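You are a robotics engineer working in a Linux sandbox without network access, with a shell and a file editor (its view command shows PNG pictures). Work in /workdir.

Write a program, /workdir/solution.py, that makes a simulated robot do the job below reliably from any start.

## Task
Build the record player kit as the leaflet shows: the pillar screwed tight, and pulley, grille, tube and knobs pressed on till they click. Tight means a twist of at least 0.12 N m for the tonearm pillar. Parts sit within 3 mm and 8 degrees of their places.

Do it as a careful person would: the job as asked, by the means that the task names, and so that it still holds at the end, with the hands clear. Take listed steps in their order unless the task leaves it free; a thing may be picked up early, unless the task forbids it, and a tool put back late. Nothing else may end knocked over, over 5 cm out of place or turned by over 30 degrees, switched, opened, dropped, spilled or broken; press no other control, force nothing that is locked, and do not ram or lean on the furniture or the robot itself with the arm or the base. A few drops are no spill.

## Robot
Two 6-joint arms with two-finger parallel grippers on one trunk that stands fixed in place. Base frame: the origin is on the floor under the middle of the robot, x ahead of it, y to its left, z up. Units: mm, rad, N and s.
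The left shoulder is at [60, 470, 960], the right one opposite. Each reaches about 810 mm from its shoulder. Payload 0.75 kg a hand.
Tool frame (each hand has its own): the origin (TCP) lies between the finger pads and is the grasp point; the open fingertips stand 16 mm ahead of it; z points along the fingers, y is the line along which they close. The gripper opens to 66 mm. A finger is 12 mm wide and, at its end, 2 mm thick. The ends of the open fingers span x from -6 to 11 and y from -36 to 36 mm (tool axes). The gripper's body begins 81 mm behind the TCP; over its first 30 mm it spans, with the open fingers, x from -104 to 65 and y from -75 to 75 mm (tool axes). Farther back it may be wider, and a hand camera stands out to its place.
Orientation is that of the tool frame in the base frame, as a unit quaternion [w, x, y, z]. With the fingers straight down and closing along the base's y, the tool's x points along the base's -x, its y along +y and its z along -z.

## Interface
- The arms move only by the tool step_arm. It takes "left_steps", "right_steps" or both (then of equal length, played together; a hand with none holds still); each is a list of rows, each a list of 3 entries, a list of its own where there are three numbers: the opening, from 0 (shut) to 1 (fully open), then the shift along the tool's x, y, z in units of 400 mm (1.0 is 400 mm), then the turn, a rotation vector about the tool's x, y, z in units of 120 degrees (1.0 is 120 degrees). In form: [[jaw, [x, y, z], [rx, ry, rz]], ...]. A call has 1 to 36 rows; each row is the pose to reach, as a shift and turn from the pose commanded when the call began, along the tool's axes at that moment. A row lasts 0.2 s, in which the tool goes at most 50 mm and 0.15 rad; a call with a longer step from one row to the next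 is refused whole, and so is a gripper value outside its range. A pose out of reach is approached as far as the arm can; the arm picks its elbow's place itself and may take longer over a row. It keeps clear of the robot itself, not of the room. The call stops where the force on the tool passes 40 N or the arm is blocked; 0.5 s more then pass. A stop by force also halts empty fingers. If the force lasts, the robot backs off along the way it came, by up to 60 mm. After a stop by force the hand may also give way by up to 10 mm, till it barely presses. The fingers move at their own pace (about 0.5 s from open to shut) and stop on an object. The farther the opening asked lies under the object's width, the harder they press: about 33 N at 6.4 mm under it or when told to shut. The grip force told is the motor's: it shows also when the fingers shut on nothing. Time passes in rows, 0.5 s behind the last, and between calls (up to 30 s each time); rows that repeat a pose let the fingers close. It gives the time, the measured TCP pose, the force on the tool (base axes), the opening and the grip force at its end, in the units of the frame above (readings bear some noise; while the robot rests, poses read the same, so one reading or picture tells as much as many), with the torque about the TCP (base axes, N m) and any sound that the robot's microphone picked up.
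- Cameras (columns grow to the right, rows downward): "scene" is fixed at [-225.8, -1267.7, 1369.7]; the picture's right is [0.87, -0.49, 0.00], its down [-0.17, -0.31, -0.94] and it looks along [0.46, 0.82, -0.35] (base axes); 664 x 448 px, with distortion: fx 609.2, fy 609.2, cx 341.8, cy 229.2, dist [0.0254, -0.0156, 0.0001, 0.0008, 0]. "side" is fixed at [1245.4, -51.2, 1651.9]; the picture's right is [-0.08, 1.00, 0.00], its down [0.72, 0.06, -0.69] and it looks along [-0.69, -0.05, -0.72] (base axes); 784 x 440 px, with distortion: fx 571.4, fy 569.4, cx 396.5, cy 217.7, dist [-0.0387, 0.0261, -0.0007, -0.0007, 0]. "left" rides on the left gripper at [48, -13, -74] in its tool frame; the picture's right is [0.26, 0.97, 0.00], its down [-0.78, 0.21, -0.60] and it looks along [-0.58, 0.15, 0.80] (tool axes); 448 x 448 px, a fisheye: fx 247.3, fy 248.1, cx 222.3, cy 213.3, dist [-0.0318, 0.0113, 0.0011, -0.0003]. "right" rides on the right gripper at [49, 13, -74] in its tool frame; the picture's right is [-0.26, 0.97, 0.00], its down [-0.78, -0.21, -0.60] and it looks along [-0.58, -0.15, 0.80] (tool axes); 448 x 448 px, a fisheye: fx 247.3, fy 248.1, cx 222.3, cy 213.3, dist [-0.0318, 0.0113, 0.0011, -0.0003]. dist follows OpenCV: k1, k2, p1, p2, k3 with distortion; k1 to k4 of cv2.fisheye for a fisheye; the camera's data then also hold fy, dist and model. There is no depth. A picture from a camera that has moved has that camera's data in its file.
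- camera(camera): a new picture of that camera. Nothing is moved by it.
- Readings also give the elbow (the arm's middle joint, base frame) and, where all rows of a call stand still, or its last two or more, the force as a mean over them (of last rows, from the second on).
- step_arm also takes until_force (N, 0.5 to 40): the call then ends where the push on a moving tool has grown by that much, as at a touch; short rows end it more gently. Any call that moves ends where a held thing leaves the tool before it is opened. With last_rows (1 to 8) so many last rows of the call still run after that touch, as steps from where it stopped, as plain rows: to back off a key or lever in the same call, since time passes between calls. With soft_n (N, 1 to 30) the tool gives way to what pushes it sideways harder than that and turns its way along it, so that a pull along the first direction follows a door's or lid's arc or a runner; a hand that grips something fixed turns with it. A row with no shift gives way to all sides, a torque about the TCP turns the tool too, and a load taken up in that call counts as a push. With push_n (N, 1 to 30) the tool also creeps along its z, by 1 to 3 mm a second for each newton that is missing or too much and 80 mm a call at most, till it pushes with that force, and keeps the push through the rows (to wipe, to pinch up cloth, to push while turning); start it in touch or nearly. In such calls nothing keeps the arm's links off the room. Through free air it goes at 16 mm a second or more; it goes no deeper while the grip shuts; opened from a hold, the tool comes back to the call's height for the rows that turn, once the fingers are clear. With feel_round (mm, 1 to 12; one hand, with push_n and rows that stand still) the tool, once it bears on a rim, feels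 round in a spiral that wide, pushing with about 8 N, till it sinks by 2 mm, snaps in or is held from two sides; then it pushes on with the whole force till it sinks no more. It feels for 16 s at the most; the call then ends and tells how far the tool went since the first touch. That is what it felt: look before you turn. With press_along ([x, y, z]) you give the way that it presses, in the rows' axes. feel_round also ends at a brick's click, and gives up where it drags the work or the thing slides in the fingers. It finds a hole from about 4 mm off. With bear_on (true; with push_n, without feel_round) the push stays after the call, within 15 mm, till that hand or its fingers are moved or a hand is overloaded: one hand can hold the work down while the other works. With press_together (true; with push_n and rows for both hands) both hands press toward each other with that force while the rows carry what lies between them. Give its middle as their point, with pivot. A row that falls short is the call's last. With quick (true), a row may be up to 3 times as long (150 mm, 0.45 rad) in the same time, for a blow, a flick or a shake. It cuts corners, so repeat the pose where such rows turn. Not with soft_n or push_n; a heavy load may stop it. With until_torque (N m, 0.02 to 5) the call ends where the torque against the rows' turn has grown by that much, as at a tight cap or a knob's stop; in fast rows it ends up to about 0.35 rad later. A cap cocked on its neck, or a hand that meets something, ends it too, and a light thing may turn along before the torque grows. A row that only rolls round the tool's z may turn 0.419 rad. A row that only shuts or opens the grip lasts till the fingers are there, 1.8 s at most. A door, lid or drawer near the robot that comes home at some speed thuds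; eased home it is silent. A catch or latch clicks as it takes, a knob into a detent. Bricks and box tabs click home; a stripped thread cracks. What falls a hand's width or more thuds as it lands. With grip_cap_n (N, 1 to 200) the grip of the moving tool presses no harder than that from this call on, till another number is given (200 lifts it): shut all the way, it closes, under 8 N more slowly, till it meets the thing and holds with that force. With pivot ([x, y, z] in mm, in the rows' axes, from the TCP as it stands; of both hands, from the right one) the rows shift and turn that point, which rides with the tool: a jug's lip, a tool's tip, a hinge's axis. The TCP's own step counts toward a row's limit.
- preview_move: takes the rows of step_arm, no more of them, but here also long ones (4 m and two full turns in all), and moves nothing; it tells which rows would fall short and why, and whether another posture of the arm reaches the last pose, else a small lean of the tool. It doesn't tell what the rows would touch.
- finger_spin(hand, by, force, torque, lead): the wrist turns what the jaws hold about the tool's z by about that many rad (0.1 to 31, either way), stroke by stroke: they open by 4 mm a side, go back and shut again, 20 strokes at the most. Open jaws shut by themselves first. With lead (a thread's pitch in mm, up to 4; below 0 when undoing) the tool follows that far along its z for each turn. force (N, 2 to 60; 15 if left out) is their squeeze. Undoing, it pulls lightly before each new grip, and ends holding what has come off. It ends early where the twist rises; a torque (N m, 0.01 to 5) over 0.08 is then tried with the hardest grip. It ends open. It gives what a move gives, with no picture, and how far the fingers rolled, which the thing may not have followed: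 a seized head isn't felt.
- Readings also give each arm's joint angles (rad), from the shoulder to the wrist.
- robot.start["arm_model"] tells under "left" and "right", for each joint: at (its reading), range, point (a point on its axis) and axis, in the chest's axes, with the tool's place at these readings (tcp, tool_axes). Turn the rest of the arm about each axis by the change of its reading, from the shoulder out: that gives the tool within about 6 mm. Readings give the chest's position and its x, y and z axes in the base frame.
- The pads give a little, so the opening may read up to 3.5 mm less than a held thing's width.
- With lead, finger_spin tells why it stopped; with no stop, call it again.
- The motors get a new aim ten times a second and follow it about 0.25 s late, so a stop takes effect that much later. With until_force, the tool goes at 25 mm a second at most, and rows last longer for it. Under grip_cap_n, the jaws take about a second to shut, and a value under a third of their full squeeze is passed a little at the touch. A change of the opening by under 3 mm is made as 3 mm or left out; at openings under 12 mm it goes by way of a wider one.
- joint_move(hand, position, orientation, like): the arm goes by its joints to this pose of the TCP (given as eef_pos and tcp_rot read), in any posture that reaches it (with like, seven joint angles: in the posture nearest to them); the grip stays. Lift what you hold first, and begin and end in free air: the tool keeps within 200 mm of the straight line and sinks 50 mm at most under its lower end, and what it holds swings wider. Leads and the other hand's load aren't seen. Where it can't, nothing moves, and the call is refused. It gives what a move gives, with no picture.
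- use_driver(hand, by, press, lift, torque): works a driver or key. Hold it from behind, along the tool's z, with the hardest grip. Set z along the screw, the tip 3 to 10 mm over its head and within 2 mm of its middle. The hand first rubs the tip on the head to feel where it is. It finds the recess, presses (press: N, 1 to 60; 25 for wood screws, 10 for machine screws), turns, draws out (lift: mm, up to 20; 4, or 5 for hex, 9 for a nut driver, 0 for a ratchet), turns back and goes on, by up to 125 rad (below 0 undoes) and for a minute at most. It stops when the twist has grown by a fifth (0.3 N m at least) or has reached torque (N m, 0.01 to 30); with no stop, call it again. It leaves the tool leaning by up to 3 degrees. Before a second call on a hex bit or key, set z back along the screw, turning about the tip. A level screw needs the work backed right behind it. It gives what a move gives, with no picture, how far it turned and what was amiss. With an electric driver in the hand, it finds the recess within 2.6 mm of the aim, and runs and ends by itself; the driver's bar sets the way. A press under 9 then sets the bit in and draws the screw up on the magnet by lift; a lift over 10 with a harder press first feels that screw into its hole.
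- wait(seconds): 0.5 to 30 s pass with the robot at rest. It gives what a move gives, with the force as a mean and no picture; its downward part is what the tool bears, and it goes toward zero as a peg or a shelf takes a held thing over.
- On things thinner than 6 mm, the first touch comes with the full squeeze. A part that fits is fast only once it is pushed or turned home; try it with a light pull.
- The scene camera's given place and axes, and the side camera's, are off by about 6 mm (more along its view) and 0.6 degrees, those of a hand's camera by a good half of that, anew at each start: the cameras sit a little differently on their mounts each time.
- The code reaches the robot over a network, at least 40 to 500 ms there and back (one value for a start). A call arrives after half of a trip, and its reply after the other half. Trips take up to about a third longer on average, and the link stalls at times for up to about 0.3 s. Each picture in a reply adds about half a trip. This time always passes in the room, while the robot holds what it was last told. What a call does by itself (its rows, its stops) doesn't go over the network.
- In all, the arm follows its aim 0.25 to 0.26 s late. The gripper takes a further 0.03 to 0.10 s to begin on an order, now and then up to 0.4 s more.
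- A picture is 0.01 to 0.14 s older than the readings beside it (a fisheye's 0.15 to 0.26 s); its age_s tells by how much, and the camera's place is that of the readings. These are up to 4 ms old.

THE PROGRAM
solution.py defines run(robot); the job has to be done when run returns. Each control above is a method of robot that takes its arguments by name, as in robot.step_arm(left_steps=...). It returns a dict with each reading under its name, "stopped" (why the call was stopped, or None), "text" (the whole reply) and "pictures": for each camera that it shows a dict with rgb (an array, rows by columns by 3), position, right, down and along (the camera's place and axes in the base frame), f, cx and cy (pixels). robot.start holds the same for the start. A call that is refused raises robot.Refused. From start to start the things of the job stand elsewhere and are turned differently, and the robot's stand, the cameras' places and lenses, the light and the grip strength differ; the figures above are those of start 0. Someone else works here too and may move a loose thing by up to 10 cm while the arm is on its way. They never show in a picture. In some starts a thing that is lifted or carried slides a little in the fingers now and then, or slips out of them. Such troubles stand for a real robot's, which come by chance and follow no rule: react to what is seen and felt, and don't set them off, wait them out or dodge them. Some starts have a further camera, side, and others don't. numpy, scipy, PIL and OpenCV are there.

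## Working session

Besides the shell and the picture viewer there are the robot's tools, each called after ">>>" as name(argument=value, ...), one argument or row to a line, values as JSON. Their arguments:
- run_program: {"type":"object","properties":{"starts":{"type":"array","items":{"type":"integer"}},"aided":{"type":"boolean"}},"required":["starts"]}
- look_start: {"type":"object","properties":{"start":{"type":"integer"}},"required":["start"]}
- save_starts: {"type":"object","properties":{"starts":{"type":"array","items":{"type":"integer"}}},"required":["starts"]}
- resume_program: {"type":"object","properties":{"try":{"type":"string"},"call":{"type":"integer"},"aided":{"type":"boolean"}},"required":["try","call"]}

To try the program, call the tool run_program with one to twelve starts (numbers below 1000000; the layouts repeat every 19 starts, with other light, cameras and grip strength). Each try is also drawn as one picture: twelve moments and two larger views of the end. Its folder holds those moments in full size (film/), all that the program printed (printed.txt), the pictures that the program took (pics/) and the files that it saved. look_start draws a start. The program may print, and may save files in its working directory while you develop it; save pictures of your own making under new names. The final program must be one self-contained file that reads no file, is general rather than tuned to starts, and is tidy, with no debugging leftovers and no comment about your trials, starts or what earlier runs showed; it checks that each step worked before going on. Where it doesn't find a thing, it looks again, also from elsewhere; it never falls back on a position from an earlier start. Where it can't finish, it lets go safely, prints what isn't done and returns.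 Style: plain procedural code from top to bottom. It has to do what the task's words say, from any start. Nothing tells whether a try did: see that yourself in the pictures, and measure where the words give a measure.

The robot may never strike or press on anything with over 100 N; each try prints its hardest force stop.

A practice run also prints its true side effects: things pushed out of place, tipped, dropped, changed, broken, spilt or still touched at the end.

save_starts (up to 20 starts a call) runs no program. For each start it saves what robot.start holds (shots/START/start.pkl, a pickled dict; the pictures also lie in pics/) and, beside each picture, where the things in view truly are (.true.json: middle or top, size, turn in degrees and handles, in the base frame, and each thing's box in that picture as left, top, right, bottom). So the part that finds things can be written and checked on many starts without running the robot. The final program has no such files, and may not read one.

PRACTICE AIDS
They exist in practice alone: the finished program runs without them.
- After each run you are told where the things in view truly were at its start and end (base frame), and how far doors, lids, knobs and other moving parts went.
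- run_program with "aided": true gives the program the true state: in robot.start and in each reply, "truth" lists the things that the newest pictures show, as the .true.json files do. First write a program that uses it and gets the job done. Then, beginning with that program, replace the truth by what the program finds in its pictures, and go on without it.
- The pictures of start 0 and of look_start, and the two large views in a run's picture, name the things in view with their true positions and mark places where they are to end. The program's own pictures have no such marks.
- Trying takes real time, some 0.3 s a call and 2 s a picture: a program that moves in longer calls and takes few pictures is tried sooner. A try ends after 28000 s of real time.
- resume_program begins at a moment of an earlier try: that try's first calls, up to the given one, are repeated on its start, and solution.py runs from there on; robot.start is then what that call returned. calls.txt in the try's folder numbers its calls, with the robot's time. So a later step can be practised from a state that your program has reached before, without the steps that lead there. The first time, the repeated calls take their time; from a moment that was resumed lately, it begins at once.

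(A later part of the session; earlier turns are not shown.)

>>> run_program(
  starts=[20,21,22,23,24,25,26,27,28,29],
  aided=true,
)

```text
start 20: the program ran to its end; ended at 160 s after 86 calls; force stops 0; side effects: none; picture: runs/006_start20/film.png
truly, at the start (base frame, mm): player plinth middle [551.0, -15.0, 772.0], turned -90.0 degrees; brass bearing bush middle [410.0, 390.0, 759.0], turned -152.0 degrees; small motor middle [556.0, 434.0, 755.0], turned -178.0 degrees; rubber idler wheel middle [515.0, -433.0, 751.0], turned -90.0 degrees; drive hub middle [398.0, 285.0, 765.0], turned 103.0 degrees; turntable platter middle [600.0, 280.0, 765.0], turned 0.0 degrees; singles adapter middle [503.0, -321.0, 753.0], turned 2.0 degrees; forked arm rest middle [590.0, -310.0, 782.0], turned -90.0 degrees; tonearm middle [547.0, -245.0, 764.0], turned -90.0 degrees; counterweight middle [628.0, -355.0, 758.0], turned -59.0 degrees; pickup cartridge middle [632.0, -304.0, 758.0], turned -6.0 degrees; small speaker middle [718.0, -395.0, 751.0], turned 104.0 degrees; motor pulley middle [716.0, -342.0, 747.0], turned 20.0 degrees; tonearm pillar middle [537.0, -372.0, 757.0], turned -173.0 degrees; speaker grille middle [590.0, -433.0, 753.0], turned -90.0 degrees; amplifier tube middle [720.0, -254.0, 750.0], turned 2.0 degrees
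truly, at the end (base frame, mm): player plinth middle [551.0, -15.0, 772.0], turned -90.0 degrees; brass bearing bush middle [410.0, 390.0, 759.0], turned -152.0 degrees; small motor middle [556.0, 434.0, 755.0], turned -178.0 degrees; rubber idler wheel middle [515.0, -433.0, 751.0], turned -90.0 degrees; drive hub middle [398.0, 285.0, 765.0], turned 103.0 degrees; turntable platter middle [600.0, 280.0, 765.0], turned 0.0 degrees; singles adapter middle [503.0, -321.0, 753.0], turned 2.0 degrees; forked arm rest middle [590.0, -310.0, 782.0], turned -90.0 degrees; tonearm middle [547.0, -245.0, 764.0], turned -90.0 degrees; counterweight middle [628.0, -355.0, 758.0], turned -59.0 degrees; pickup cartridge middle [632.0, -304.0, 758.0], turned -6.0 degrees; small speaker middle [718.0, -395.0, 751.0], turned 104.0 degrees; motor pulley middle [716.0, -342.0, 747.0], turned 20.0 degrees; tonearm pillar middle [537.0, -372.0, 757.0], turned -173.0 degrees; speaker grille middle [590.0, -433.0, 753.0], turned -90.0 degrees; amplifier tube middle [720.0, -254.0, 750.0], turned 2.0 degrees
84
78

start 21: the program ran to its end; ended at 125 s after 86 calls; force stops 0; side effects: none; picture: runs/006_start21/film.png
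truly, at the start (base frame, mm): player plinth middle [546.0, 12.0, 772.0], turned 3.0 degrees; brass bearing bush middle [477.0, 347.0, 759.0], turned -25.0 degrees; small motor middle [476.0, 216.0, 766.0], turned 113.0 degrees; rubber idler wheel middle [515.0, -433.0, 751.0], turned -90.0 degrees; drive hub middle [489.0, 291.0, 770.0], turned -36.0 degrees; turntable platter middle [611.0, 276.0, 765.0], turned 1.0 degrees; singles adapter middle [440.0, -433.0, 751.0], turned -90.0 degrees; forked arm rest middle [590.0, -310.0, 782.0], turned -90.0 degrees; tonearm middle [547.0, -245.0, 764.0], turned -90.0 degrees; counterweight middle [678.0, -169.0, 752.0], turned 128.0 degrees; pickup cartridge middle [540.0, -376.0, 758.0], turned -85.0 degrees; small speaker middle [724.0, -432.0, 751.0], turned -73.0 degrees; motor pulley middle [680.0, -227.0, 753.0], turned 7.0 degrees; tonearm pillar middle [556.0, -158.0, 751.0], turned -72.0 degrees; speaker grille middle [590.0, -433.0, 753.0], turned -90.0 degrees; amplifier tube middle [628.0, -367.0, 757.0], turned -37.0 degrees
truly, at the end (base frame, mm): player plinth middle [546.0, 12.0, 772.0], turned 3.0 degrees; brass bearing bush middle [477.0, 347.0, 759.0], turned -25.0 degrees; small motor middle [476.0, 216.0, 766.0], turned 113.0 degrees; rubber idler wheel middle [515.0, -433.0, 751.0], turned -90.0 degrees; drive hub middle [489.0, 291.0, 770.0], turned -36.0 degrees; turntable platter middle [611.0, 276.0, 765.0], turned 1.0 degrees; singles adapter middle [440.0, -433.0, 751.0], turned -90.0 degrees; forked arm rest middle [590.0, -310.0, 782.0], turned -90.0 degrees; tonearm middle [547.0, -245.0, 764.0], turned -90.0 degrees; counterweight middle [678.0, -169.0, 752.0], turned 128.0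 degrees; pickup cartridge middle [540.0, -376.0, 758.0], turned -85.0 degrees; small speaker middle [724.0, -432.0, 751.0], turned -73.0 degrees; motor pulley middle [680.0, -227.0, 753.0], turned 7.0 degrees; tonearm pillar middle [556.0, -158.0, 751.0], turned -72.0 degrees; speaker grille middle [590.0, -433.0, 753.0], turned -90.0 degrees; amplifier tube middle [628.0, -367.0, 757.0], turned -37.0 degrees
106
65

start 22: the program ran to its end; ended at 128 s after 86 calls; force stops 0; side effects: none; picture: runs/006_start22/film.png
truly, at the start (base frame, mm): player plinth middle [550.0, -26.0, 772.0], turned -92.0 degrees; brass bearing bush middle [506.0, 450.0, 753.0], turned 101.0 degrees; small motor middle [370.0, 360.0, 755.0], turned 51.0 degrees; rubber idler wheel middle [721.0, -400.0, 745.0], turned 37.0 degrees; drive hub middle [470.0, 236.0, 770.0], turned -71.0 degrees; turntable platter middle [600.0, 280.0, 765.0], turned 0.0 degrees; singles adapter middle [410.0, -387.0, 751.0], turned 113.0 degrees; forked arm rest middle [590.0, -310.0, 782.0], turned -90.0 degrees; tonearm middle [547.0, -245.0, 764.0], turned -90.0 degrees; counterweight middle [553.0, -190.0, 752.0], turned -98.0 degrees; pickup cartridge middle [535.0, -361.0, 758.0], turned 10.0 degrees; small speaker middle [652.0, -392.0, 757.0], turned -10.0 degrees; motor pulley middle [520.0, -279.0, 753.0], turned 34.0 degrees; tonearm pillar middle [718.0, -289.0, 751.0], turned -1.0 degrees; speaker grille middle [564.0, -425.0, 753.0], turned 117.0 degrees; amplifier tube middle [705.0, -342.0, 755.0], turned -30.0 degrees
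truly, at the end (base frame, mm): player plinth middle [550.0, -26.0, 772.0], turned -92.0 degrees; brass bearing bush middle [506.0, 450.0, 753.0], turned 101.0 degrees; small motor middle [370.0, 360.0, 755.0], turned 51.0 degrees; rubber idler wheel middle [721.0, -400.0, 745.0], turned 37.0 degrees; drive hub middle [470.0, 236.0, 770.0], turned -71.0 degrees; turntable platter middle [600.0, 280.0, 765.0], turned 0.0 degrees; singles adapter middle [410.0, -387.0, 751.0], turned 113.0 degrees; forked arm rest middle [590.0, -310.0, 782.0], turned -90.0 degrees; tonearm middle [547.0, -245.0, 764.0], turned -90.0 degrees; counterweight middle [553.0, -190.0, 752.0], turned -98.0 degrees; pickup cartridge middle [535.0, -361.0, 758.0], turned 10.0 degrees; small speaker middle [652.0, -392.0, 757.0], turned -10.0 degrees; motor pulley middle [520.0, -279.0, 753.0], turned 34.0 degrees; tonearm pillar middle [718.0, -289.0, 751.0], turned -1.0 degrees; speaker grille middle [564.0, -425.0, 753.0], turned 117.0 degrees; amplifier tube middle [705.0, -342.0, 755.0], turned -30.0 degrees
79
83

start 23: the program ran to its end; ended at 135 s after 86 calls; force stops 0; side effects: none; picture: runs/006_start23/film.png
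truly, at the start (base frame, mm): player plinth middle [482.0, 3.0, 772.0], turned -170.0 degrees; brass bearing bush middle [442.0, 507.0, 753.0], turned -71.0 degrees; small motor middle [479.0, 177.0, 755.0], turned -7.0 degrees; rubber idler wheel middle [515.0, -383.0, 751.0], turned -90.0 degrees; drive hub middle [370.0, 351.0, 765.0], turned -109.0 degrees; turntable platter middle [600.0, 330.0, 765.0], turned 0.0 degrees; singles adapter middle [444.0, -404.0, 751.0], turned -160.0 degrees; forked arm rest middle [590.0, -260.0, 782.0], turned -90.0 degrees; tonearm middle [547.0, -195.0, 764.0], turned -90.0 degrees; counterweight middle [550.0, -256.0, 758.0], turned -177.0 degrees; pickup cartridge middle [535.0, -319.0, 758.0], turned 159.0 degrees; small speaker middle [665.0, -383.0, 758.0], turned -90.0 degrees; motor pulley middle [564.0, -156.0, 747.0], turned 104.0 degrees; tonearm pillar middle [583.0, -353.0, 770.0], turned 9.0 degrees; speaker grille middle [590.0, -383.0, 753.0], turned -90.0 degrees; amplifier tube middle [760.0, -392.0, 751.0], turned -41.0 degrees
truly, at the end (base frame, mm): player plinth middle [482.0, 3.0, 772.0], turned -170.0 degrees; brass bearing bush middle [442.0, 507.0, 753.0], turned -71.0 degrees; small motor middle [479.0, 177.0, 755.0], turned -7.0 degrees; rubber idler wheel middle [515.0, -383.0, 751.0], turned -90.0 degrees; drive hub middle [370.0, 351.0, 765.0], turned -109.0 degrees; turntable platter middle [600.0, 330.0, 765.0], turned 0.0 degrees; singles adapter middle [444.0, -404.0, 751.0], turned -160.0 degrees; forked arm rest middle [590.0, -260.0, 782.0], turned -90.0 degrees; tonearm middle [547.0, -195.0, 764.0], turned -90.0 degrees; counterweight middle [550.0, -256.0, 758.0], turned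 -177.0 degrees; pickup cartridge middle [535.0, -319.0, 758.0], turned 159.0 degrees; small speaker middle [665.0, -383.0, 758.0], turned -90.0 degrees; motor pulley middle [564.0, -156.0, 747.0], turned 104.0 degrees; tonearm pillar middle [583.0, -353.0, 770.0], turned 9.0 degrees; speaker grille middle [590.0, -383.0, 753.0], turned -90.0 degrees; amplifier tube middle [760.0, -392.0, 751.0], turned -41.0 degrees
125
107

start 24: the program ran to its end; ended at 133 s after 86 calls; force stops 0; side effects: none; picture: runs/006_start24/film.png
truly, at the start (base frame, mm): player plinth middle [550.0, 70.0, 772.0], turned -90.0 degrees; brass bearing bush middle [460.0, 518.0, 752.0], turned -168.0 degrees; small motor middle [502.0, 236.0, 762.0], turned -7.0 degrees; rubber idler wheel middle [535.0, -300.0, 751.0], turned -173.0 degrees; drive hub middle [470.0, 341.0, 770.0], turned -14.0 degrees; turntable platter middle [600.0, 380.0, 765.0], turned 0.0 degrees; singles adapter middle [410.0, -137.0, 751.0], turned 149.0 degrees; forked arm rest middle [590.0, -210.0, 782.0], turned -90.0 degrees; tonearm middle [547.0, -145.0, 764.0], turned -90.0 degrees; counterweight middle [547.0, -257.0, 758.0], turned -144.0 degrees; pickup cartridge middle [630.0, -226.0, 758.0], turned -53.0 degrees; small speaker middle [665.0, -333.0, 758.0], turned -90.0 degrees; motor pulley middle [719.0, -236.0, 747.0], turned -138.0 degrees; tonearm pillar middle [678.0, -232.0, 757.0], turned 24.0 degrees; speaker grille middle [590.0, -333.0, 753.0], turned -90.0 degrees; amplifier tube middle [682.0, -167.0, 757.0], turned 141.0 degrees
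truly, at the end (base frame, mm): player plinth middle [550.0, 70.0, 772.0], turned -90.0 degrees; brass bearing bush middle [460.0, 518.0, 752.0], turned -168.0 degrees; small motor middle [502.0, 236.0, 762.0], turned -7.0 degrees; rubber idler wheel middle [535.0, -300.0, 751.0], turned -173.0 degrees; drive hub middle [470.0, 341.0, 770.0], turned -14.0 degrees; turntable platter middle [600.0, 380.0, 765.0], turned 0.0 degrees; singles adapter middle [410.0, -137.0, 751.0], turned 149.0 degrees; forked arm rest middle [590.0, -210.0, 782.0], turned -90.0 degrees; tonearm middle [547.0, -145.0, 764.0], turned -90.0 degrees; counterweight middle [547.0, -257.0, 758.0], turned -144.0 degrees; pickup cartridge middle [630.0, -226.0, 758.0], turned -53.0 degrees; small speaker middle [665.0, -333.0, 758.0], turned -90.0 degrees; motor pulley middle [719.0, -236.0, 747.0], turned -138.0 degrees; tonearm pillar middle [678.0, -232.0, 757.0], turned 24.0 degrees; speaker grille middle [590.0, -333.0, 753.0], turned -90.0 degrees; amplifier tube middle [682.0, -167.0, 757.0], turned 141.0 degrees
133
45

start 25: the program ran to its end; ended at 140 s after 86 calls; force stops 0; side effects: none; picture: runs/006_start25/film.png
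truly, at the start (base frame, mm): player plinth middle [479.0, -19.0, 772.0], turned 167.0 degrees; brass bearing bush middle [470.0, 212.0, 759.0], turned -88.0 degrees; small motor middle [413.0, 131.0, 755.0], turned -136.0 degrees; rubber idler wheel middle [515.0, -433.0, 751.0], turned -90.0 degrees; drive hub middle [462.0, 326.0, 770.0], turned 166.0 degrees; turntable platter middle [600.0, 280.0, 765.0], turned 0.0 degrees; singles adapter middle [412.0, -236.0, 751.0], turned 78.0 degrees; forked arm rest middle [590.0, -310.0, 782.0], turned -90.0 degrees; tonearm middle [547.0, -245.0, 764.0], turned -90.0 degrees; counterweight middle [650.0, -337.0, 758.0], turned 140.0 degrees; pickup cartridge middle [541.0, -364.0, 758.0], turned -115.0 degrees; small speaker middle [674.0, -406.0, 758.0], turned 21.0 degrees; motor pulley middle [714.0, -333.0, 747.0], turned 89.0 degrees; tonearm pillar middle [636.0, -296.0, 757.0], turned -79.0 degrees; speaker grille middle [590.0, -433.0, 753.0], turned -90.0 degrees; amplifier tube middle [743.0, -289.0, 751.0], turned 168.0 degrees
truly, at the end (base frame, mm): player plinth middle [479.0, -19.0, 772.0], turned 167.0 degrees; brass bearing bush middle [470.0, 212.0, 759.0], turned -88.0 degrees; small motor middle [413.0, 131.0, 755.0], turned -136.0 degrees; rubber idler wheel middle [515.0, -433.0, 751.0], turned -90.0 degrees; drive hub middle [462.0, 326.0, 770.0], turned 166.0 degrees; turntable platter middle [600.0, 280.0, 765.0], turned 0.0 degrees; singles adapter middle [412.0, -236.0, 751.0], turned 78.0 degrees; forked arm rest middle [590.0, -310.0, 782.0], turned -90.0 degrees; tonearm middle [547.0, -245.0, 764.0], turned -90.0 degrees; counterweight middle [650.0, -337.0, 758.0], turned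 140.0 degrees; pickup cartridge middle [541.0, -364.0, 758.0], turned -115.0 degrees; small speaker middle [674.0, -406.0, 758.0], turned 21.0 degrees; motor pulley middle [714.0, -333.0, 747.0], turned 89.0 degrees; tonearm pillar middle [636.0, -296.0, 757.0], turned -79.0 degrees; speaker grille middle [590.0, -433.0, 753.0], turned -90.0 degrees; amplifier tube middle [743.0, -289.0, 751.0], turned 168.0 degrees
105
127

start 26: the program ran to its end; ended at 143 s after 86 calls; force stops 0; side effects: none; picture: runs/006_start26/film.png
truly, at the start (base frame, mm): player plinth middle [476.0, -34.0, 772.0], turned -174.0 degrees; brass bearing bush middle [502.0, 162.0, 759.0], turned 85.0 degrees; small motor middle [363.0, 219.0, 755.0], turned 101.0 degrees; rubber idler wheel middle [725.0, -335.0, 745.0], turned -46.0 degrees; drive hub middle [356.0, 308.0, 762.0], turned -52.0 degrees; turntable platter middle [600.0, 280.0, 765.0], turned 0.0 degrees; singles adapter middle [405.0, -467.0, 750.0], turned -104.0 degrees; forked arm rest middle [590.0, -310.0, 782.0], turned -90.0 degrees; tonearm middle [547.0, -245.0, 764.0], turned -90.0 degrees; counterweight middle [687.0, -255.0, 758.0], turned -56.0 degrees; pickup cartridge middle [705.0, -152.0, 748.0], turned 15.0 degrees; small speaker middle [665.0, -433.0, 758.0], turned -90.0 degrees; motor pulley middle [538.0, -382.0, 753.0], turned 32.0 degrees; tonearm pillar middle [626.0, -290.0, 757.0], turned -139.0 degrees; speaker grille middle [590.0, -433.0, 753.0], turned -90.0 degrees; amplifier tube middle [629.0, -359.0, 756.0], turned -168.0 degrees
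truly, at the end (base frame, mm): player plinth middle [476.0, -34.0, 772.0], turned -174.0 degrees; brass bearing bush middle [502.0, 162.0, 759.0], turned 85.0 degrees; small motor middle [363.0, 219.0, 755.0], turned 101.0 degrees; rubber idler wheel middle [725.0, -335.0, 745.0], turned -46.0 degrees; drive hub middle [356.0, 308.0, 762.0], turned -52.0 degrees; turntable platter middle [600.0, 280.0, 765.0], turned 0.0 degrees; singles adapter middle [405.0, -467.0, 750.0], turned -104.0 degrees; forked arm rest middle [590.0, -310.0, 782.0], turned -90.0 degrees; tonearm middle [547.0, -245.0, 764.0], turned -90.0 degrees; counterweight middle [687.0, -255.0, 758.0], turned -56.0 degrees; pickup cartridge middle [705.0, -152.0, 748.0], turned 15.0 degrees; small speaker middle [665.0, -433.0, 758.0], turned -90.0 degrees; motor pulley middle [538.0, -382.0, 753.0], turned 32.0 degrees; tonearm pillar middle [626.0, -290.0, 757.0], turned -139.0 degrees; speaker grille middle [590.0, -433.0, 753.0], turned -90.0 degrees; amplifier tube middle [629.0, -359.0, 756.0], turned -168.0 degrees
101
136

start 27: the program crashed; ended at 99 s after 65 calls; force stops 0; side effects: none; picture: runs/006_start27/film.png
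truly, at the start (base frame, mm): player plinth middle [550.0, 120.0, 772.0], turned -90.0 degrees; brass bearing bush middle [524.0, 535.0, 759.0], turned -157.0 degrees; small motor middle [364.0, 504.0, 755.0], turned -111.0 degrees; rubber idler wheel middle [507.0, -263.0, 751.0], turned -118.0 degrees; drive hub middle [462.0, 445.0, 770.0], turned 126.0 degrees; turntable platter middle [602.0, 413.0, 765.0], turned 0.0 degrees; singles adapter middle [440.0, -283.0, 751.0], turned -90.0 degrees; forked arm rest middle [590.0, -160.0, 782.0], turned -90.0 degrees; tonearm middle [522.0, -77.0, 755.0], turned -106.0 degrees; counterweight middle [546.0, -135.0, 758.0], turned 53.0 degrees; pickup cartridge middle [590.0, -220.0, 760.0], turned -90.0 degrees; small speaker middle [722.0, -235.0, 751.0], turned 73.0 degrees; motor pulley middle [533.0, -205.0, 753.0], turned 32.0 degrees; tonearm pillar middle [687.0, -119.0, 757.0], turned 36.0 degrees; speaker grille middle [590.0, -283.0, 753.0], turned -90.0 degrees; amplifier tube middle [672.0, -57.0, 754.0], turned 74.0 degrees
truly, at the end (base frame, mm): player plinth middle [550.0, 120.0, 772.0], turned -90.0 degrees; brass bearing bush middle [524.0, 535.0, 759.0], turned -157.0 degrees; small motor middle [364.0, 504.0, 755.0], turned -111.0 degrees; rubber idler wheel middle [507.0, -263.0, 751.0], turned -118.0 degrees; drive hub middle [462.0, 445.0, 770.0], turned 126.0 degrees; turntable platter middle [602.0, 413.0, 765.0], turned 0.0 degrees; singles adapter middle [440.0, -283.0, 751.0], turned -90.0 degrees; forked arm rest middle [590.0, -160.0, 782.0], turned -90.0 degrees; tonearm middle [522.0, -77.0, 755.0], turned -106.0 degrees; counterweight middle [546.0, -135.0, 758.0], turned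 53.0 degrees; pickup cartridge middle [590.0, -220.0, 760.0], turned -90.0 degrees; small speaker middle [722.0, -235.0, 751.0], turned 73.0 degrees; motor pulley middle [533.0, -205.0, 753.0], turned 32.0 degrees; tonearm pillar middle [687.0, -119.0, 757.0], turned 36.0 degrees; speaker grille middle [590.0, -283.0, 753.0], turned -90.0 degrees; amplifier tube middle [672.0, -57.0, 754.0], turned 74.0 degrees
158
25
  r = _umath_linalg.det(a, signature=signature)
Traceback (most recent call last):
  File "solution.py", line 289, in run
    if ok.any(): go(h, Q[ok][0], 'survey')
                 ~~^^^^^^^^^^^^^^^^^^^^^^^
  File "solution.py", line 271, in go
    a = aims_along(cell[h], joint_line(cell[h]["joints"], q)); play(cell, {h: a + a[-1:]}); take_raw(cell, h, tag)
                            ~~~~~~~~~~^^^^^^^^^^^^^^^^^^^^^^
  File "solution.py", line 245, in joint_line
    moves = np.array([to_twist(move) for move in inverse(poses[:-1]) @ poses[1:]])
                      ~~~~~~~~^^^^^^
  File "solution.py", line 51, in to_twist
    return np.r_[Rotation.from_matrix(pose[:3, :3]).as_rotvec(), pose[:3, 3]]
                 ~~~~~~~~~~~~~~~~~~~~^^^^^^^^^^^^^^
  File "scipy/spatial/transform/_rotation.pyx", line 1159, in scipy.spatial.transform._rotation.Rotation.from_matrix
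numpy.linalg.LinAlgError: SVD did not converge

start 28: the program ran to its end; ended at 124 s after 86 calls; force stops 0; side effects: none; picture: runs/006_start28/film.png
truly, at the start (base frame, mm): player plinth middle [531.0, 69.0, 772.0], turned 79.0 degrees; brass bearing bush middle [460.0, 477.0, 759.0], turned 145.0 degrees; small motor middle [407.0, 334.0, 766.0], turned -122.0 degrees; rubber idler wheel middle [515.0, -333.0, 751.0], turned -90.0 degrees; drive hub middle [436.0, 401.0, 777.0], turned -87.0 degrees; turntable platter middle [595.0, 409.0, 765.0], turned 3.0 degrees; singles adapter middle [423.0, -332.0, 751.0], turned -1.0 degrees; forked arm rest middle [590.0, -210.0, 782.0], turned -90.0 degrees; tonearm middle [547.0, -145.0, 764.0], turned -90.0 degrees; counterweight middle [693.0, -136.0, 758.0], turned -15.0 degrees; pickup cartridge middle [590.0, -270.0, 760.0], turned -90.0 degrees; small speaker middle [693.0, -325.0, 758.0], turned 1.0 degrees; motor pulley middle [554.0, -258.0, 753.0], turned -18.0 degrees; tonearm pillar middle [720.0, -186.0, 752.0], turned -38.0 degrees; speaker grille middle [577.0, -324.0, 753.0], turned 8.0 degrees; amplifier tube middle [756.0, -258.0, 751.0], turned -171.0 degrees
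truly, at the end (base frame, mm): player plinth middle [531.0, 69.0, 772.0], turned 79.0 degrees; brass bearing bush middle [460.0, 477.0, 759.0], turned 145.0 degrees; small motor middle [407.0, 334.0, 766.0], turned -122.0 degrees; rubber idler wheel middle [515.0, -333.0, 751.0], turned -90.0 degrees; drive hub middle [436.0, 401.0, 777.0], turned -87.0 degrees; turntable platter middle [595.0, 409.0, 765.0], turned 3.0 degrees; singles adapter middle [423.0, -332.0, 751.0], turned -1.0 degrees; forked arm rest middle [590.0, -210.0, 782.0], turned -90.0 degrees; tonearm middle [547.0, -145.0, 764.0], turned -90.0 degrees; counterweight middle [693.0, -136.0, 758.0], turned -15.0 degrees; pickup cartridge middle [590.0, -270.0, 760.0], turned -90.0 degrees; small speaker middle [693.0, -325.0, 758.0], turned 1.0 degrees; motor pulley middle [554.0, -258.0, 753.0], turned -18.0 degrees; tonearm pillar middle [720.0, -186.0, 752.0], turned -38.0 degrees; speaker grille middle [577.0, -324.0, 753.0], turned 8.0 degrees; amplifier tube middle [756.0, -258.0, 751.0], turned -171.0 degrees
143
51

start 29: the program ran to its end; ended at 122 s after 86 calls; force stops 0; side effects: none; picture: runs/006_start29/film.png
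truly, at the start (base frame, mm): player plinth middle [463.0, -19.0, 772.0], turned 12.0 degrees; brass bearing bush middle [562.0, 452.0, 753.0], turned 67.0 degrees; small motor middle [481.0, 341.0, 766.0], turned 1.0 degrees; rubber idler wheel middle [515.0, -433.0, 751.0], turned -90.0 degrees; drive hub middle [446.0, 265.0, 777.0], turned 85.0 degrees; turntable platter middle [596.0, 277.0, 765.0], turned 1.0 degrees; singles adapter middle [416.0, -422.0, 751.0], turned 135.0 degrees; forked arm rest middle [590.0, -310.0, 782.0], turned -90.0 degrees; tonearm middle [547.0, -245.0, 764.0], turned -90.0 degrees; counterweight middle [630.0, -350.0, 758.0], turned 64.0 degrees; pickup cartridge middle [536.0, -298.0, 758.0], turned -92.0 degrees; small speaker middle [665.0, -433.0, 758.0], turned -90.0 degrees; motor pulley middle [686.0, -357.0, 753.0], turned -99.0 degrees; tonearm pillar middle [689.0, -168.0, 751.0], turned -127.0 degrees; speaker grille middle [590.0, -433.0, 753.0], turned -90.0 degrees; amplifier tube middle [737.0, -252.0, 751.0], turned -126.0 degrees
truly, at the end (base frame, mm): player plinth middle [463.0, -19.0, 772.0], turned 12.0 degrees; brass bearing bush middle [562.0, 452.0, 753.0], turned 67.0 degrees; small motor middle [481.0, 341.0, 766.0], turned 1.0 degrees; rubber idler wheel middle [515.0, -433.0, 751.0], turned -90.0 degrees; drive hub middle [446.0, 265.0, 777.0], turned 85.0 degrees; turntable platter middle [596.0, 277.0, 765.0], turned 1.0 degrees; singles adapter middle [416.0, -422.0, 751.0], turned 135.0 degrees; forked arm rest middle [590.0, -310.0, 782.0], turned -90.0 degrees; tonearm middle [547.0, -245.0, 764.0], turned -90.0 degrees; counterweight middle [630.0, -350.0, 758.0], turned 64.0 degrees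; pickup cartridge middle [536.0, -298.0, 758.0], turned -92.0 degrees; small speaker middle [665.0, -433.0, 758.0], turned -90.0 degrees; motor pulley middle [686.0, -357.0, 753.0], turned -99.0 degrees; tonearm pillar middle [689.0, -168.0, 751.0], turned -127.0 degrees; speaker grille middle [590.0, -433.0, 753.0], turned -90.0 degrees; amplifier tube middle [737.0, -252.0, 751.0], turned -126.0 degrees
113
136
```

```bash
cd /workdir && ls -la . src dev runs && cat build.sh && cat src/10_arm.py
```

```text
.:
total 72
drwxr-xr-x 10 agent agent  4096 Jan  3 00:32 .
drwxr-xr-x 22 root  root   4096 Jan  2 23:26 ..
drwxr-xr-x  2 agent agent  4096 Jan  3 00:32 __pycache__
-rwxr-xr-x  1 agent agent   154 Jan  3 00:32 build.sh
drwxr-xr-x  3 agent agent  4096 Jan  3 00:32 dev
drwxr-xr-x  2 agent agent  4096 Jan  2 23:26 pics
-rw-r--r--  1 agent agent   762 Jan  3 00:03 rect.py
drwxr-xr-x 21 agent agent  4096 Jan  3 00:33 runs
drwxr-xr-x 22 agent agent  4096 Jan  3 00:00 shots
-rw-r--r--  1 agent agent 12768 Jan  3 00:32 solution.py
drwxr-xr-x  2 agent agent  4096 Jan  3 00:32 src
drwxr-xr-x  3 agent agent  4096 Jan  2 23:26 start0
-rw-r--r--  1 agent agent   313 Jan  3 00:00 up.py
drwxr-xr-x  2 agent agent  4096 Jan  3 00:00 v

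dev:
total 289636
drwxr-xr-x  3 agent agent     4096 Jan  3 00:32 .
drwxr-xr-x 10 agent agent     4096 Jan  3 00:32 ..
drwxr-xr-x  2 agent agent     4096 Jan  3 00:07 __pycache__
-rw-r--r--  1 agent agent      821 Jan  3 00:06 an1.py
-rw-r--r--  1 agent agent     1051 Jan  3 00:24 an2.py
-rw-r--r--  1 agent agent  6050009 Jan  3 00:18 cal.pkl
-rw-r--r--  1 agent agent     1030 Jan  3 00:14 cam.py
-rw-r--r--  1 agent agent     1522 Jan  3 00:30 gs.py
-rw-r--r--  1 agent agent     3269 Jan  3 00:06 kin.py
-rw-r--r--  1 agent agent     4633 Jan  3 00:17 pl.py
-rw-r--r--  1 agent agent      983 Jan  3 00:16 pl2.py
-rw-r--r--  1 agent agent     3456 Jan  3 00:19 pl3.py
-rw-r--r--  1 agent agent     1208 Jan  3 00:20 pl4.py
-rw-r--r--  1 agent agent      513 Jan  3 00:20 show.py
-rw-r--r--  1 agent agent    10358 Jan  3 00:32 sol.py
-rw-r--r--  1 agent agent     2410 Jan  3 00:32 tail_collect.py
-rw-r--r--  1 agent agent 72613634 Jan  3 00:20 views0.pkl
-rw-r--r--  1 agent agent 72613634 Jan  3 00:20 views12.pkl
-rw-r--r--  1 agent agent 72613634 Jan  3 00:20 views14.pkl
-rw-r--r--  1 agent agent 72613634 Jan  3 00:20 views4.pkl

runs:
total 84
drwxr-xr-x 21 agent agent 4096 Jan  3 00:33 .
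drwxr-xr-x 10 agent agent 4096 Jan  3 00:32 ..
drwxr-xr-x  4 agent agent 4096 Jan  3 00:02 002_start0
drwxr-xr-x  4 agent agent 4096 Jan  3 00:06 003_start0
drwxr-xr-x  4 agent agent 4096 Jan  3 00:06 003_start11
drwxr-xr-x  4 agent agent 4096 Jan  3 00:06 003_start3
drwxr-xr-x  4 agent agent 4096 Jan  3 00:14 004_start0
drwxr-xr-x  4 agent agent 4096 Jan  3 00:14 004_start12
drwxr-xr-x  4 agent agent 4096 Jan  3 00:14 004_start14
drwxr-xr-x  4 agent agent 4096 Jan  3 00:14 004_start4
drwxr-xr-x  4 agent agent 4096 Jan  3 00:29 005_start12
drwxr-xr-x  4 agent agent 4096 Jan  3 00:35 006_start20
drwxr-xr-x  4 agent agent 4096 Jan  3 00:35 006_start21
drwxr-xr-x  4 agent agent 4096 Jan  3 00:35 006_start22
drwxr-xr-x  4 agent agent 4096 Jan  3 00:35 006_start23
drwxr-xr-x  4 agent agent 4096 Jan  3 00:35 006_start24
drwxr-xr-x  4 agent agent 4096 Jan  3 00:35 006_start25
drwxr-xr-x  4 agent agent 4096 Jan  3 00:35 006_start26
drwxr-xr-x  4 agent agent 4096 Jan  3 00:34 006_start27
drwxr-xr-x  4 agent agent 4096 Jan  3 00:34 006_start28
drwxr-xr-x  4 agent agent 4096 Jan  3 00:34 006_start29

src:
total 20
drwxr-xr-x  2 agent agent  4096 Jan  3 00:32 .
drwxr-xr-x 10 agent agent  4096 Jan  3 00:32 ..
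-rw-r--r--  1 agent agent 10358 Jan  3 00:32 10_arm.py
#!/bin/bash
# usage: build.sh [dev tail files]
cd /workdir; cat src/*.py "$@" > solution.py; cat src/*.py > dev/sol.py; python3 -m py_compile solution.py
"""Builds the record player kit in the order of its leaflet.

The hand cameras are calibrated on the plinth, the parts are found by fitting their outlines, and the
plinth is slid into reach. Each part is then picked up, stood upright or handed over where that is
needed, put in its place and checked. Units are mm, rad and N; poses are 4 x 4 matrices.
"""
import itertools

import cv2
import numpy as np
from scipy.spatial.transform import Rotation

HANDS = ("left", "right")
UP = np.array([0.0, 0.0, 1.0])


# ---------------------------------------------------------------- poses

def make_pose(rotation=None, place=(0.0, 0.0, 0.0)):
    """One pose or an array of them, from rotation matrices and places."""
    rotation = np.eye(3) if rotation is None else np.asarray(rotation)
    place = np.asarray(place, float)
    pose = np.zeros(np.broadcast_shapes(rotation.shape[:-2], place.shape[:-1]) + (4, 4))
    pose[..., :3, :3] = rotation
    pose[..., :3, 3] = place
    pose[..., 3, 3] = 1.0
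    return pose


def shift(x, y, z):
    return make_pose(None, np.stack(np.broadcast_arrays(x, y, z), -1))


def turn(axis, angle):
    """Rotation about "x", "y" or "z", for one angle or an array of them."""
    angle = np.asarray(angle, float)
    i, j = {"x": (1, 2), "y": (2, 0), "z": (0, 1)}[axis]
    pose = np.tile(np.eye(4), angle.shape + (1, 1))
    pose[..., i, i] = pose[..., j, j] = np.cos(angle)
    pose[..., j, i] = np.sin(angle)
    pose[..., i, j] = -np.sin(angle)
    return pose


def from_twist(twist):
    """The pose given by a rotation vector and a shift."""
    return make_pose(cv2.Rodrigues(np.array(twist[:3], float))[0], twist[3:6])


def to_twist(pose):
    return np.r_[Rotation.from_matrix(pose[:3, :3]).as_rotvec(), pose[:3, 3]]


def inverse(pose):
    back = np.swapaxes(pose[..., :3, :3], -1, -2)
    return make_pose(back, -(back @ pose[..., :3, 3:])[..., 0])


def transform(pose, points):
    """Points (n, 3) under one pose or an array of them, or one point under one pose."""
    points = np.asarray(points)
    if points.ndim == 1:
        return pose[..., :3, :3] @ points + pose[..., :3, 3]
    return points @ np.swapaxes(pose[..., :3, :3], -1, -2) + pose[..., None, :3, 3]


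def dot(a, b):
    return np.einsum("...i,...i->...", a, b)


def length(vector):
    return np.sqrt(dot(vector, vector))


def unit(vector):
    return vector / (length(vector)[..., None] + 1e-9)


def heading(vector):
    return np.arctan2(vector[..., 1], vector[..., 0])


def wrap(angle):
    return (angle + np.pi) % (2 * np.pi) - np.pi


def tool_pose(place, bearing=0.0, lean=0.0, spin=0.0, roll=0.0):
    """Fingers down, then leaning toward the bearing and spun about their own axis."""
    return (make_pose(None, place) @ turn("z", bearing) @ turn("y", np.pi - np.asarray(lean))
            @ turn("x", roll) @ turn("z", spin))


# ---------------------------------------------------------------- arm model

UPPER_ARM, ELBOW_CROOK, FOREARM, HAND = np.hypot(300, 60), np.arctan2(60, 300), 300.0, 199.6
JOINT_LOW = np.array([-2.0, -0.9, 0.27, -2.3, 0.3, -2.9])
JOINT_HIGH = np.array([2.0, 1.205, 2.7, 2.3, 2.1, 2.9])
JOINT_FRICTION = np.array([4.5, 10.5, 7.0, 2.0, 2.0, 4.5]) / 1000    # rad by which a joint trails its aim
JOINT_SAG = np.array([0.0, 2.8, 3.3, 13.0, 13.0, 60.0]) / 1000        # rad per N m of the arm's own weight
JOINT_STIFFNESS = np.array([43.0, 265.0, 227.0, 78.0, 37.0, 10.4])    # N m per rad


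def arm_frames(joints):
    """The frames of the six joints and of the tool, seen from the shoulder."""
    q = np.moveaxis(np.asarray(joints), -1, 0)
    links = (turn("z", q[0]), turn("y", q[1]), shift(60, 0, 300) @ turn("y", q[2]),
             shift(0, 0, FOREARM) @ turn("z", q[3]), turn("y", q[4]), turn("z", q[5]), shift(0, 0, HAND))
    return list(itertools.accumulate(links, np.matmul))


def solve_joints(pose):
    """The joints that give a tool pose seen from the shoulder; NaN where it is too far."""
    wrist = pose[..., :3, 3] - HAND * pose[..., :3, 2]
    with np.errstate(invalid="ignore"):
        bend = np.arccos((dot(wrist, wrist) - UPPER_ARM ** 2 - FOREARM ** 2) / (2 * UPPER_ARM * FOREARM))
    rise = (np.arctan2(length(wrist[..., :2]), wrist[..., 2])
            - np.arctan2(FOREARM * np.sin(bend), UPPER_ARM + FOREARM * np.cos(bend)))
    rest = turn("y", -rise - bend) @ turn("z", -heading(wrist)) @ pose
    return np.stack([heading(wrist), rise - ELBOW_CROOK, bend + ELBOW_CROOK, heading(rest[..., :3, 2]),
                     np.arccos(np.clip(rest[..., 2, 2], -1, 1)), np.arctan2(rest[..., 2, 1], -rest[..., 2, 0])], -1)


def tool_at(arm, joints):
    """Where the tool truly is at these joint readings."""
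    return arm["base"] @ arm_frames(joints + arm["offsets"])[-1]


def joints_for(arm, pose):
    """The joint readings at which the tool truly has this pose."""
    return solve_joints(inverse(arm["base"]) @ pose) - arm["offsets"]


def within_limits(joints):
    """Whether the joints are in range, with the hand's housing clear of the forearm."""
    folded = (joints[..., 4] > 1.7) & (np.abs(joints[..., 5]) > 2.2)
    return np.all((joints > JOINT_LOW) & (joints < JOINT_HIGH), -1) & ~folded


def jacobian(joints, point=(0.0, 0.0, 0.0), frame=6):
    """How each joint moves a point that is fixed in one of the arm's frames (3 x 6, mm per rad)."""
    frames = np.array(arm_frames(joints))
    axes = frames[np.arange(6), :3, [2, 1, 1, 2, 1, 2]]
    moves = np.cross(axes, transform(frames[frame], point) - frames[:6, :3, 3])
    return moves.T * (np.arange(6) <= frame)


def sag(arm, joints):
    """How far the joints must be aimed past their readings to bear the arm's weight and its load."""
    weights = ((7.8, (36, 0, 180), 1), (7.4, (0, 0, 150), 2), (8.8, (-5, 0, 80), 5))
    own = sum(weight * jacobian(joints, point, frame)[2] for weight, point, frame in weights)
    return (own * JOINT_SAG + arm["load"] * jacobian(joints)[2] / JOINT_STIFFNESS) / 1000


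# ---------------------------------------------------------------- motion

JAW_OPEN = 66.0


def read_pose(reply, hand):
    w, x, y, z = reply[hand + "_tcp_rot"]
    return make_pose(Rotation.from_quat([x, y, z, w]).as_matrix(), reply[hand + "_eef_pos"])


def camera_pose(picture):
    axes = np.array([picture["right"], picture["down"], picture["along"]]).T
    return make_pose(Rotation.from_matrix(axes).as_matrix(), picture["position"])


def new_arm(robot, hand):
    """What is known of an arm before it is calibrated."""
    start = robot.start
    shoulder = make_pose(None, np.round(np.add(start["chest position"], start["arm_model"][hand]["point"][1])))
    picture = start["pictures"].get(hand) or robot.camera(camera=hand)["pictures"][hand]
    mount = inverse(read_pose(start, hand)) @ camera_pose(picture)
    return {"hand": hand, "shoulder": shoulder, "given_mount": mount, "base": shoulder, "mount": mount,
            "offsets": np.zeros(6), "errors": np.zeros(17), "jaw": JAW_OPEN, "load": 0.0, "way": np.zeros(6)}


def note_readings(cell, reply):
    cell["reply"] = reply
    for hand in HANDS:
        arm = cell[hand]
        arm["read"] = read_pose(reply, hand)
        arm["joints"] = solve_joints(inverse(arm["shoulder"]) @ arm["read"])
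        arm["tool"] = tool_at(arm, arm["joints"])
        arm["width"] = reply[hand + "_gripper_width"]


def jump(cell, hand, joints):
    """Go to these joints by an absolute move, after which the arm's aim is known exactly."""
    arm = cell[hand]
    aim = joints + sag(arm, joints)
    pose = arm["shoulder"] @ arm_frames(aim)[-1]
    x, y, z, w = Rotation.from_matrix(pose[:3, :3]).as_quat().tolist()
    mirror = np.array([-1, 1, 1, -1, 1, -1]) if hand == "left" else 1
    reply = cell["robot"].joint_move(hand=hand, position=pose[:3, 3].tolist(), orientation=[w, x, y, z],
                                     like=np.insert(aim * mirror, 2, 0.0).tolist())
    arm["aim"], arm["way"] = aim, np.sign(joints - arm["joints"])
    note_readings(cell, reply)


def short_steps(start, aims):
    """The aims, with more between them where a step is longer than a row may be. One row per arm."""
    steps = [start]
    for aim in aims:
        moves = [to_twist(move) for move in inverse(arm_frames(steps[-1])[-1]) @ arm_frames(aim)[-1]]
        count = int(max(max(length(move[:3]) / 0.143, length(move[3:]) / 47) for move in moves)) + 1
        steps += list(np.linspace(steps[-1], aim, count + 1)[1:])
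    return np.array(steps[1:])


def play(cell, aims, **options):
    """Aim the joints of one or both arms row by row. Tells whether all rows ran."""
    arms = [cell[hand] for hand in aims]
    steps = short_steps(np.array([arm["aim"] for arm in arms]), np.stack(list(aims.values()), 1))
    for chunk in np.array_split(steps, -(-len(steps) // 36)):
        rows = {}
        for index, arm in enumerate(arms):
            moves = inverse(arm_frames(arm["aim"])[-1]) @ arm_frames(chunk[:, index])[-1]
            rows[arm["hand"] + "_steps"] = [
                [float(np.clip(arm["jaw"] / JAW_OPEN, 0, 1)), (move[3:] / 400).tolist(),
                 (move[:3] / np.radians(120)).tolist()] for move in map(to_twist, moves)]
            arm["aim"] = chunk[-1, index]
        note_readings(cell, cell["robot"].step_arm(**rows, **options))
        if cell["reply"]["stopped"]:
            for arm in arms:
                arm["aim"] = arm["joints"] + sag(arm, arm["joints"])
            return False
    return True


def aims_along(arm, path):
    """Aims that lead the joints along a path in spite of their sag and friction."""
    aims, last = [], arm["joints"]
    for joints in path:
        arm["way"] = np.clip(arm["way"] + (joints - last) / 0.002, -1, 1)
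        aims.append(joints + sag(arm, joints) + JOINT_FRICTION * arm["way"])
        last = joints
    return aims


def joint_line(start, end, pace=42.0):
    """Rows from one set of joints to another, without the first."""
    poses = arm_frames(np.linspace(start, end, 9))[-1]
    moves = np.array([to_twist(move) for move in inverse(poses[:-1]) @ poses[1:]])
    count = int(8 * max(length(moves[:, :3]).max() / 0.13, length(moves[:, 3:]).max() / pace)) + 1
    return list(np.linspace(start, end, count + 1)[1:])


def park_joints(arm):
    side = np.sign(arm["shoulder"][1, 3])
    return joints_for(arm, tool_pose([350, 520 * side, 1000], 0.17 * side))
```

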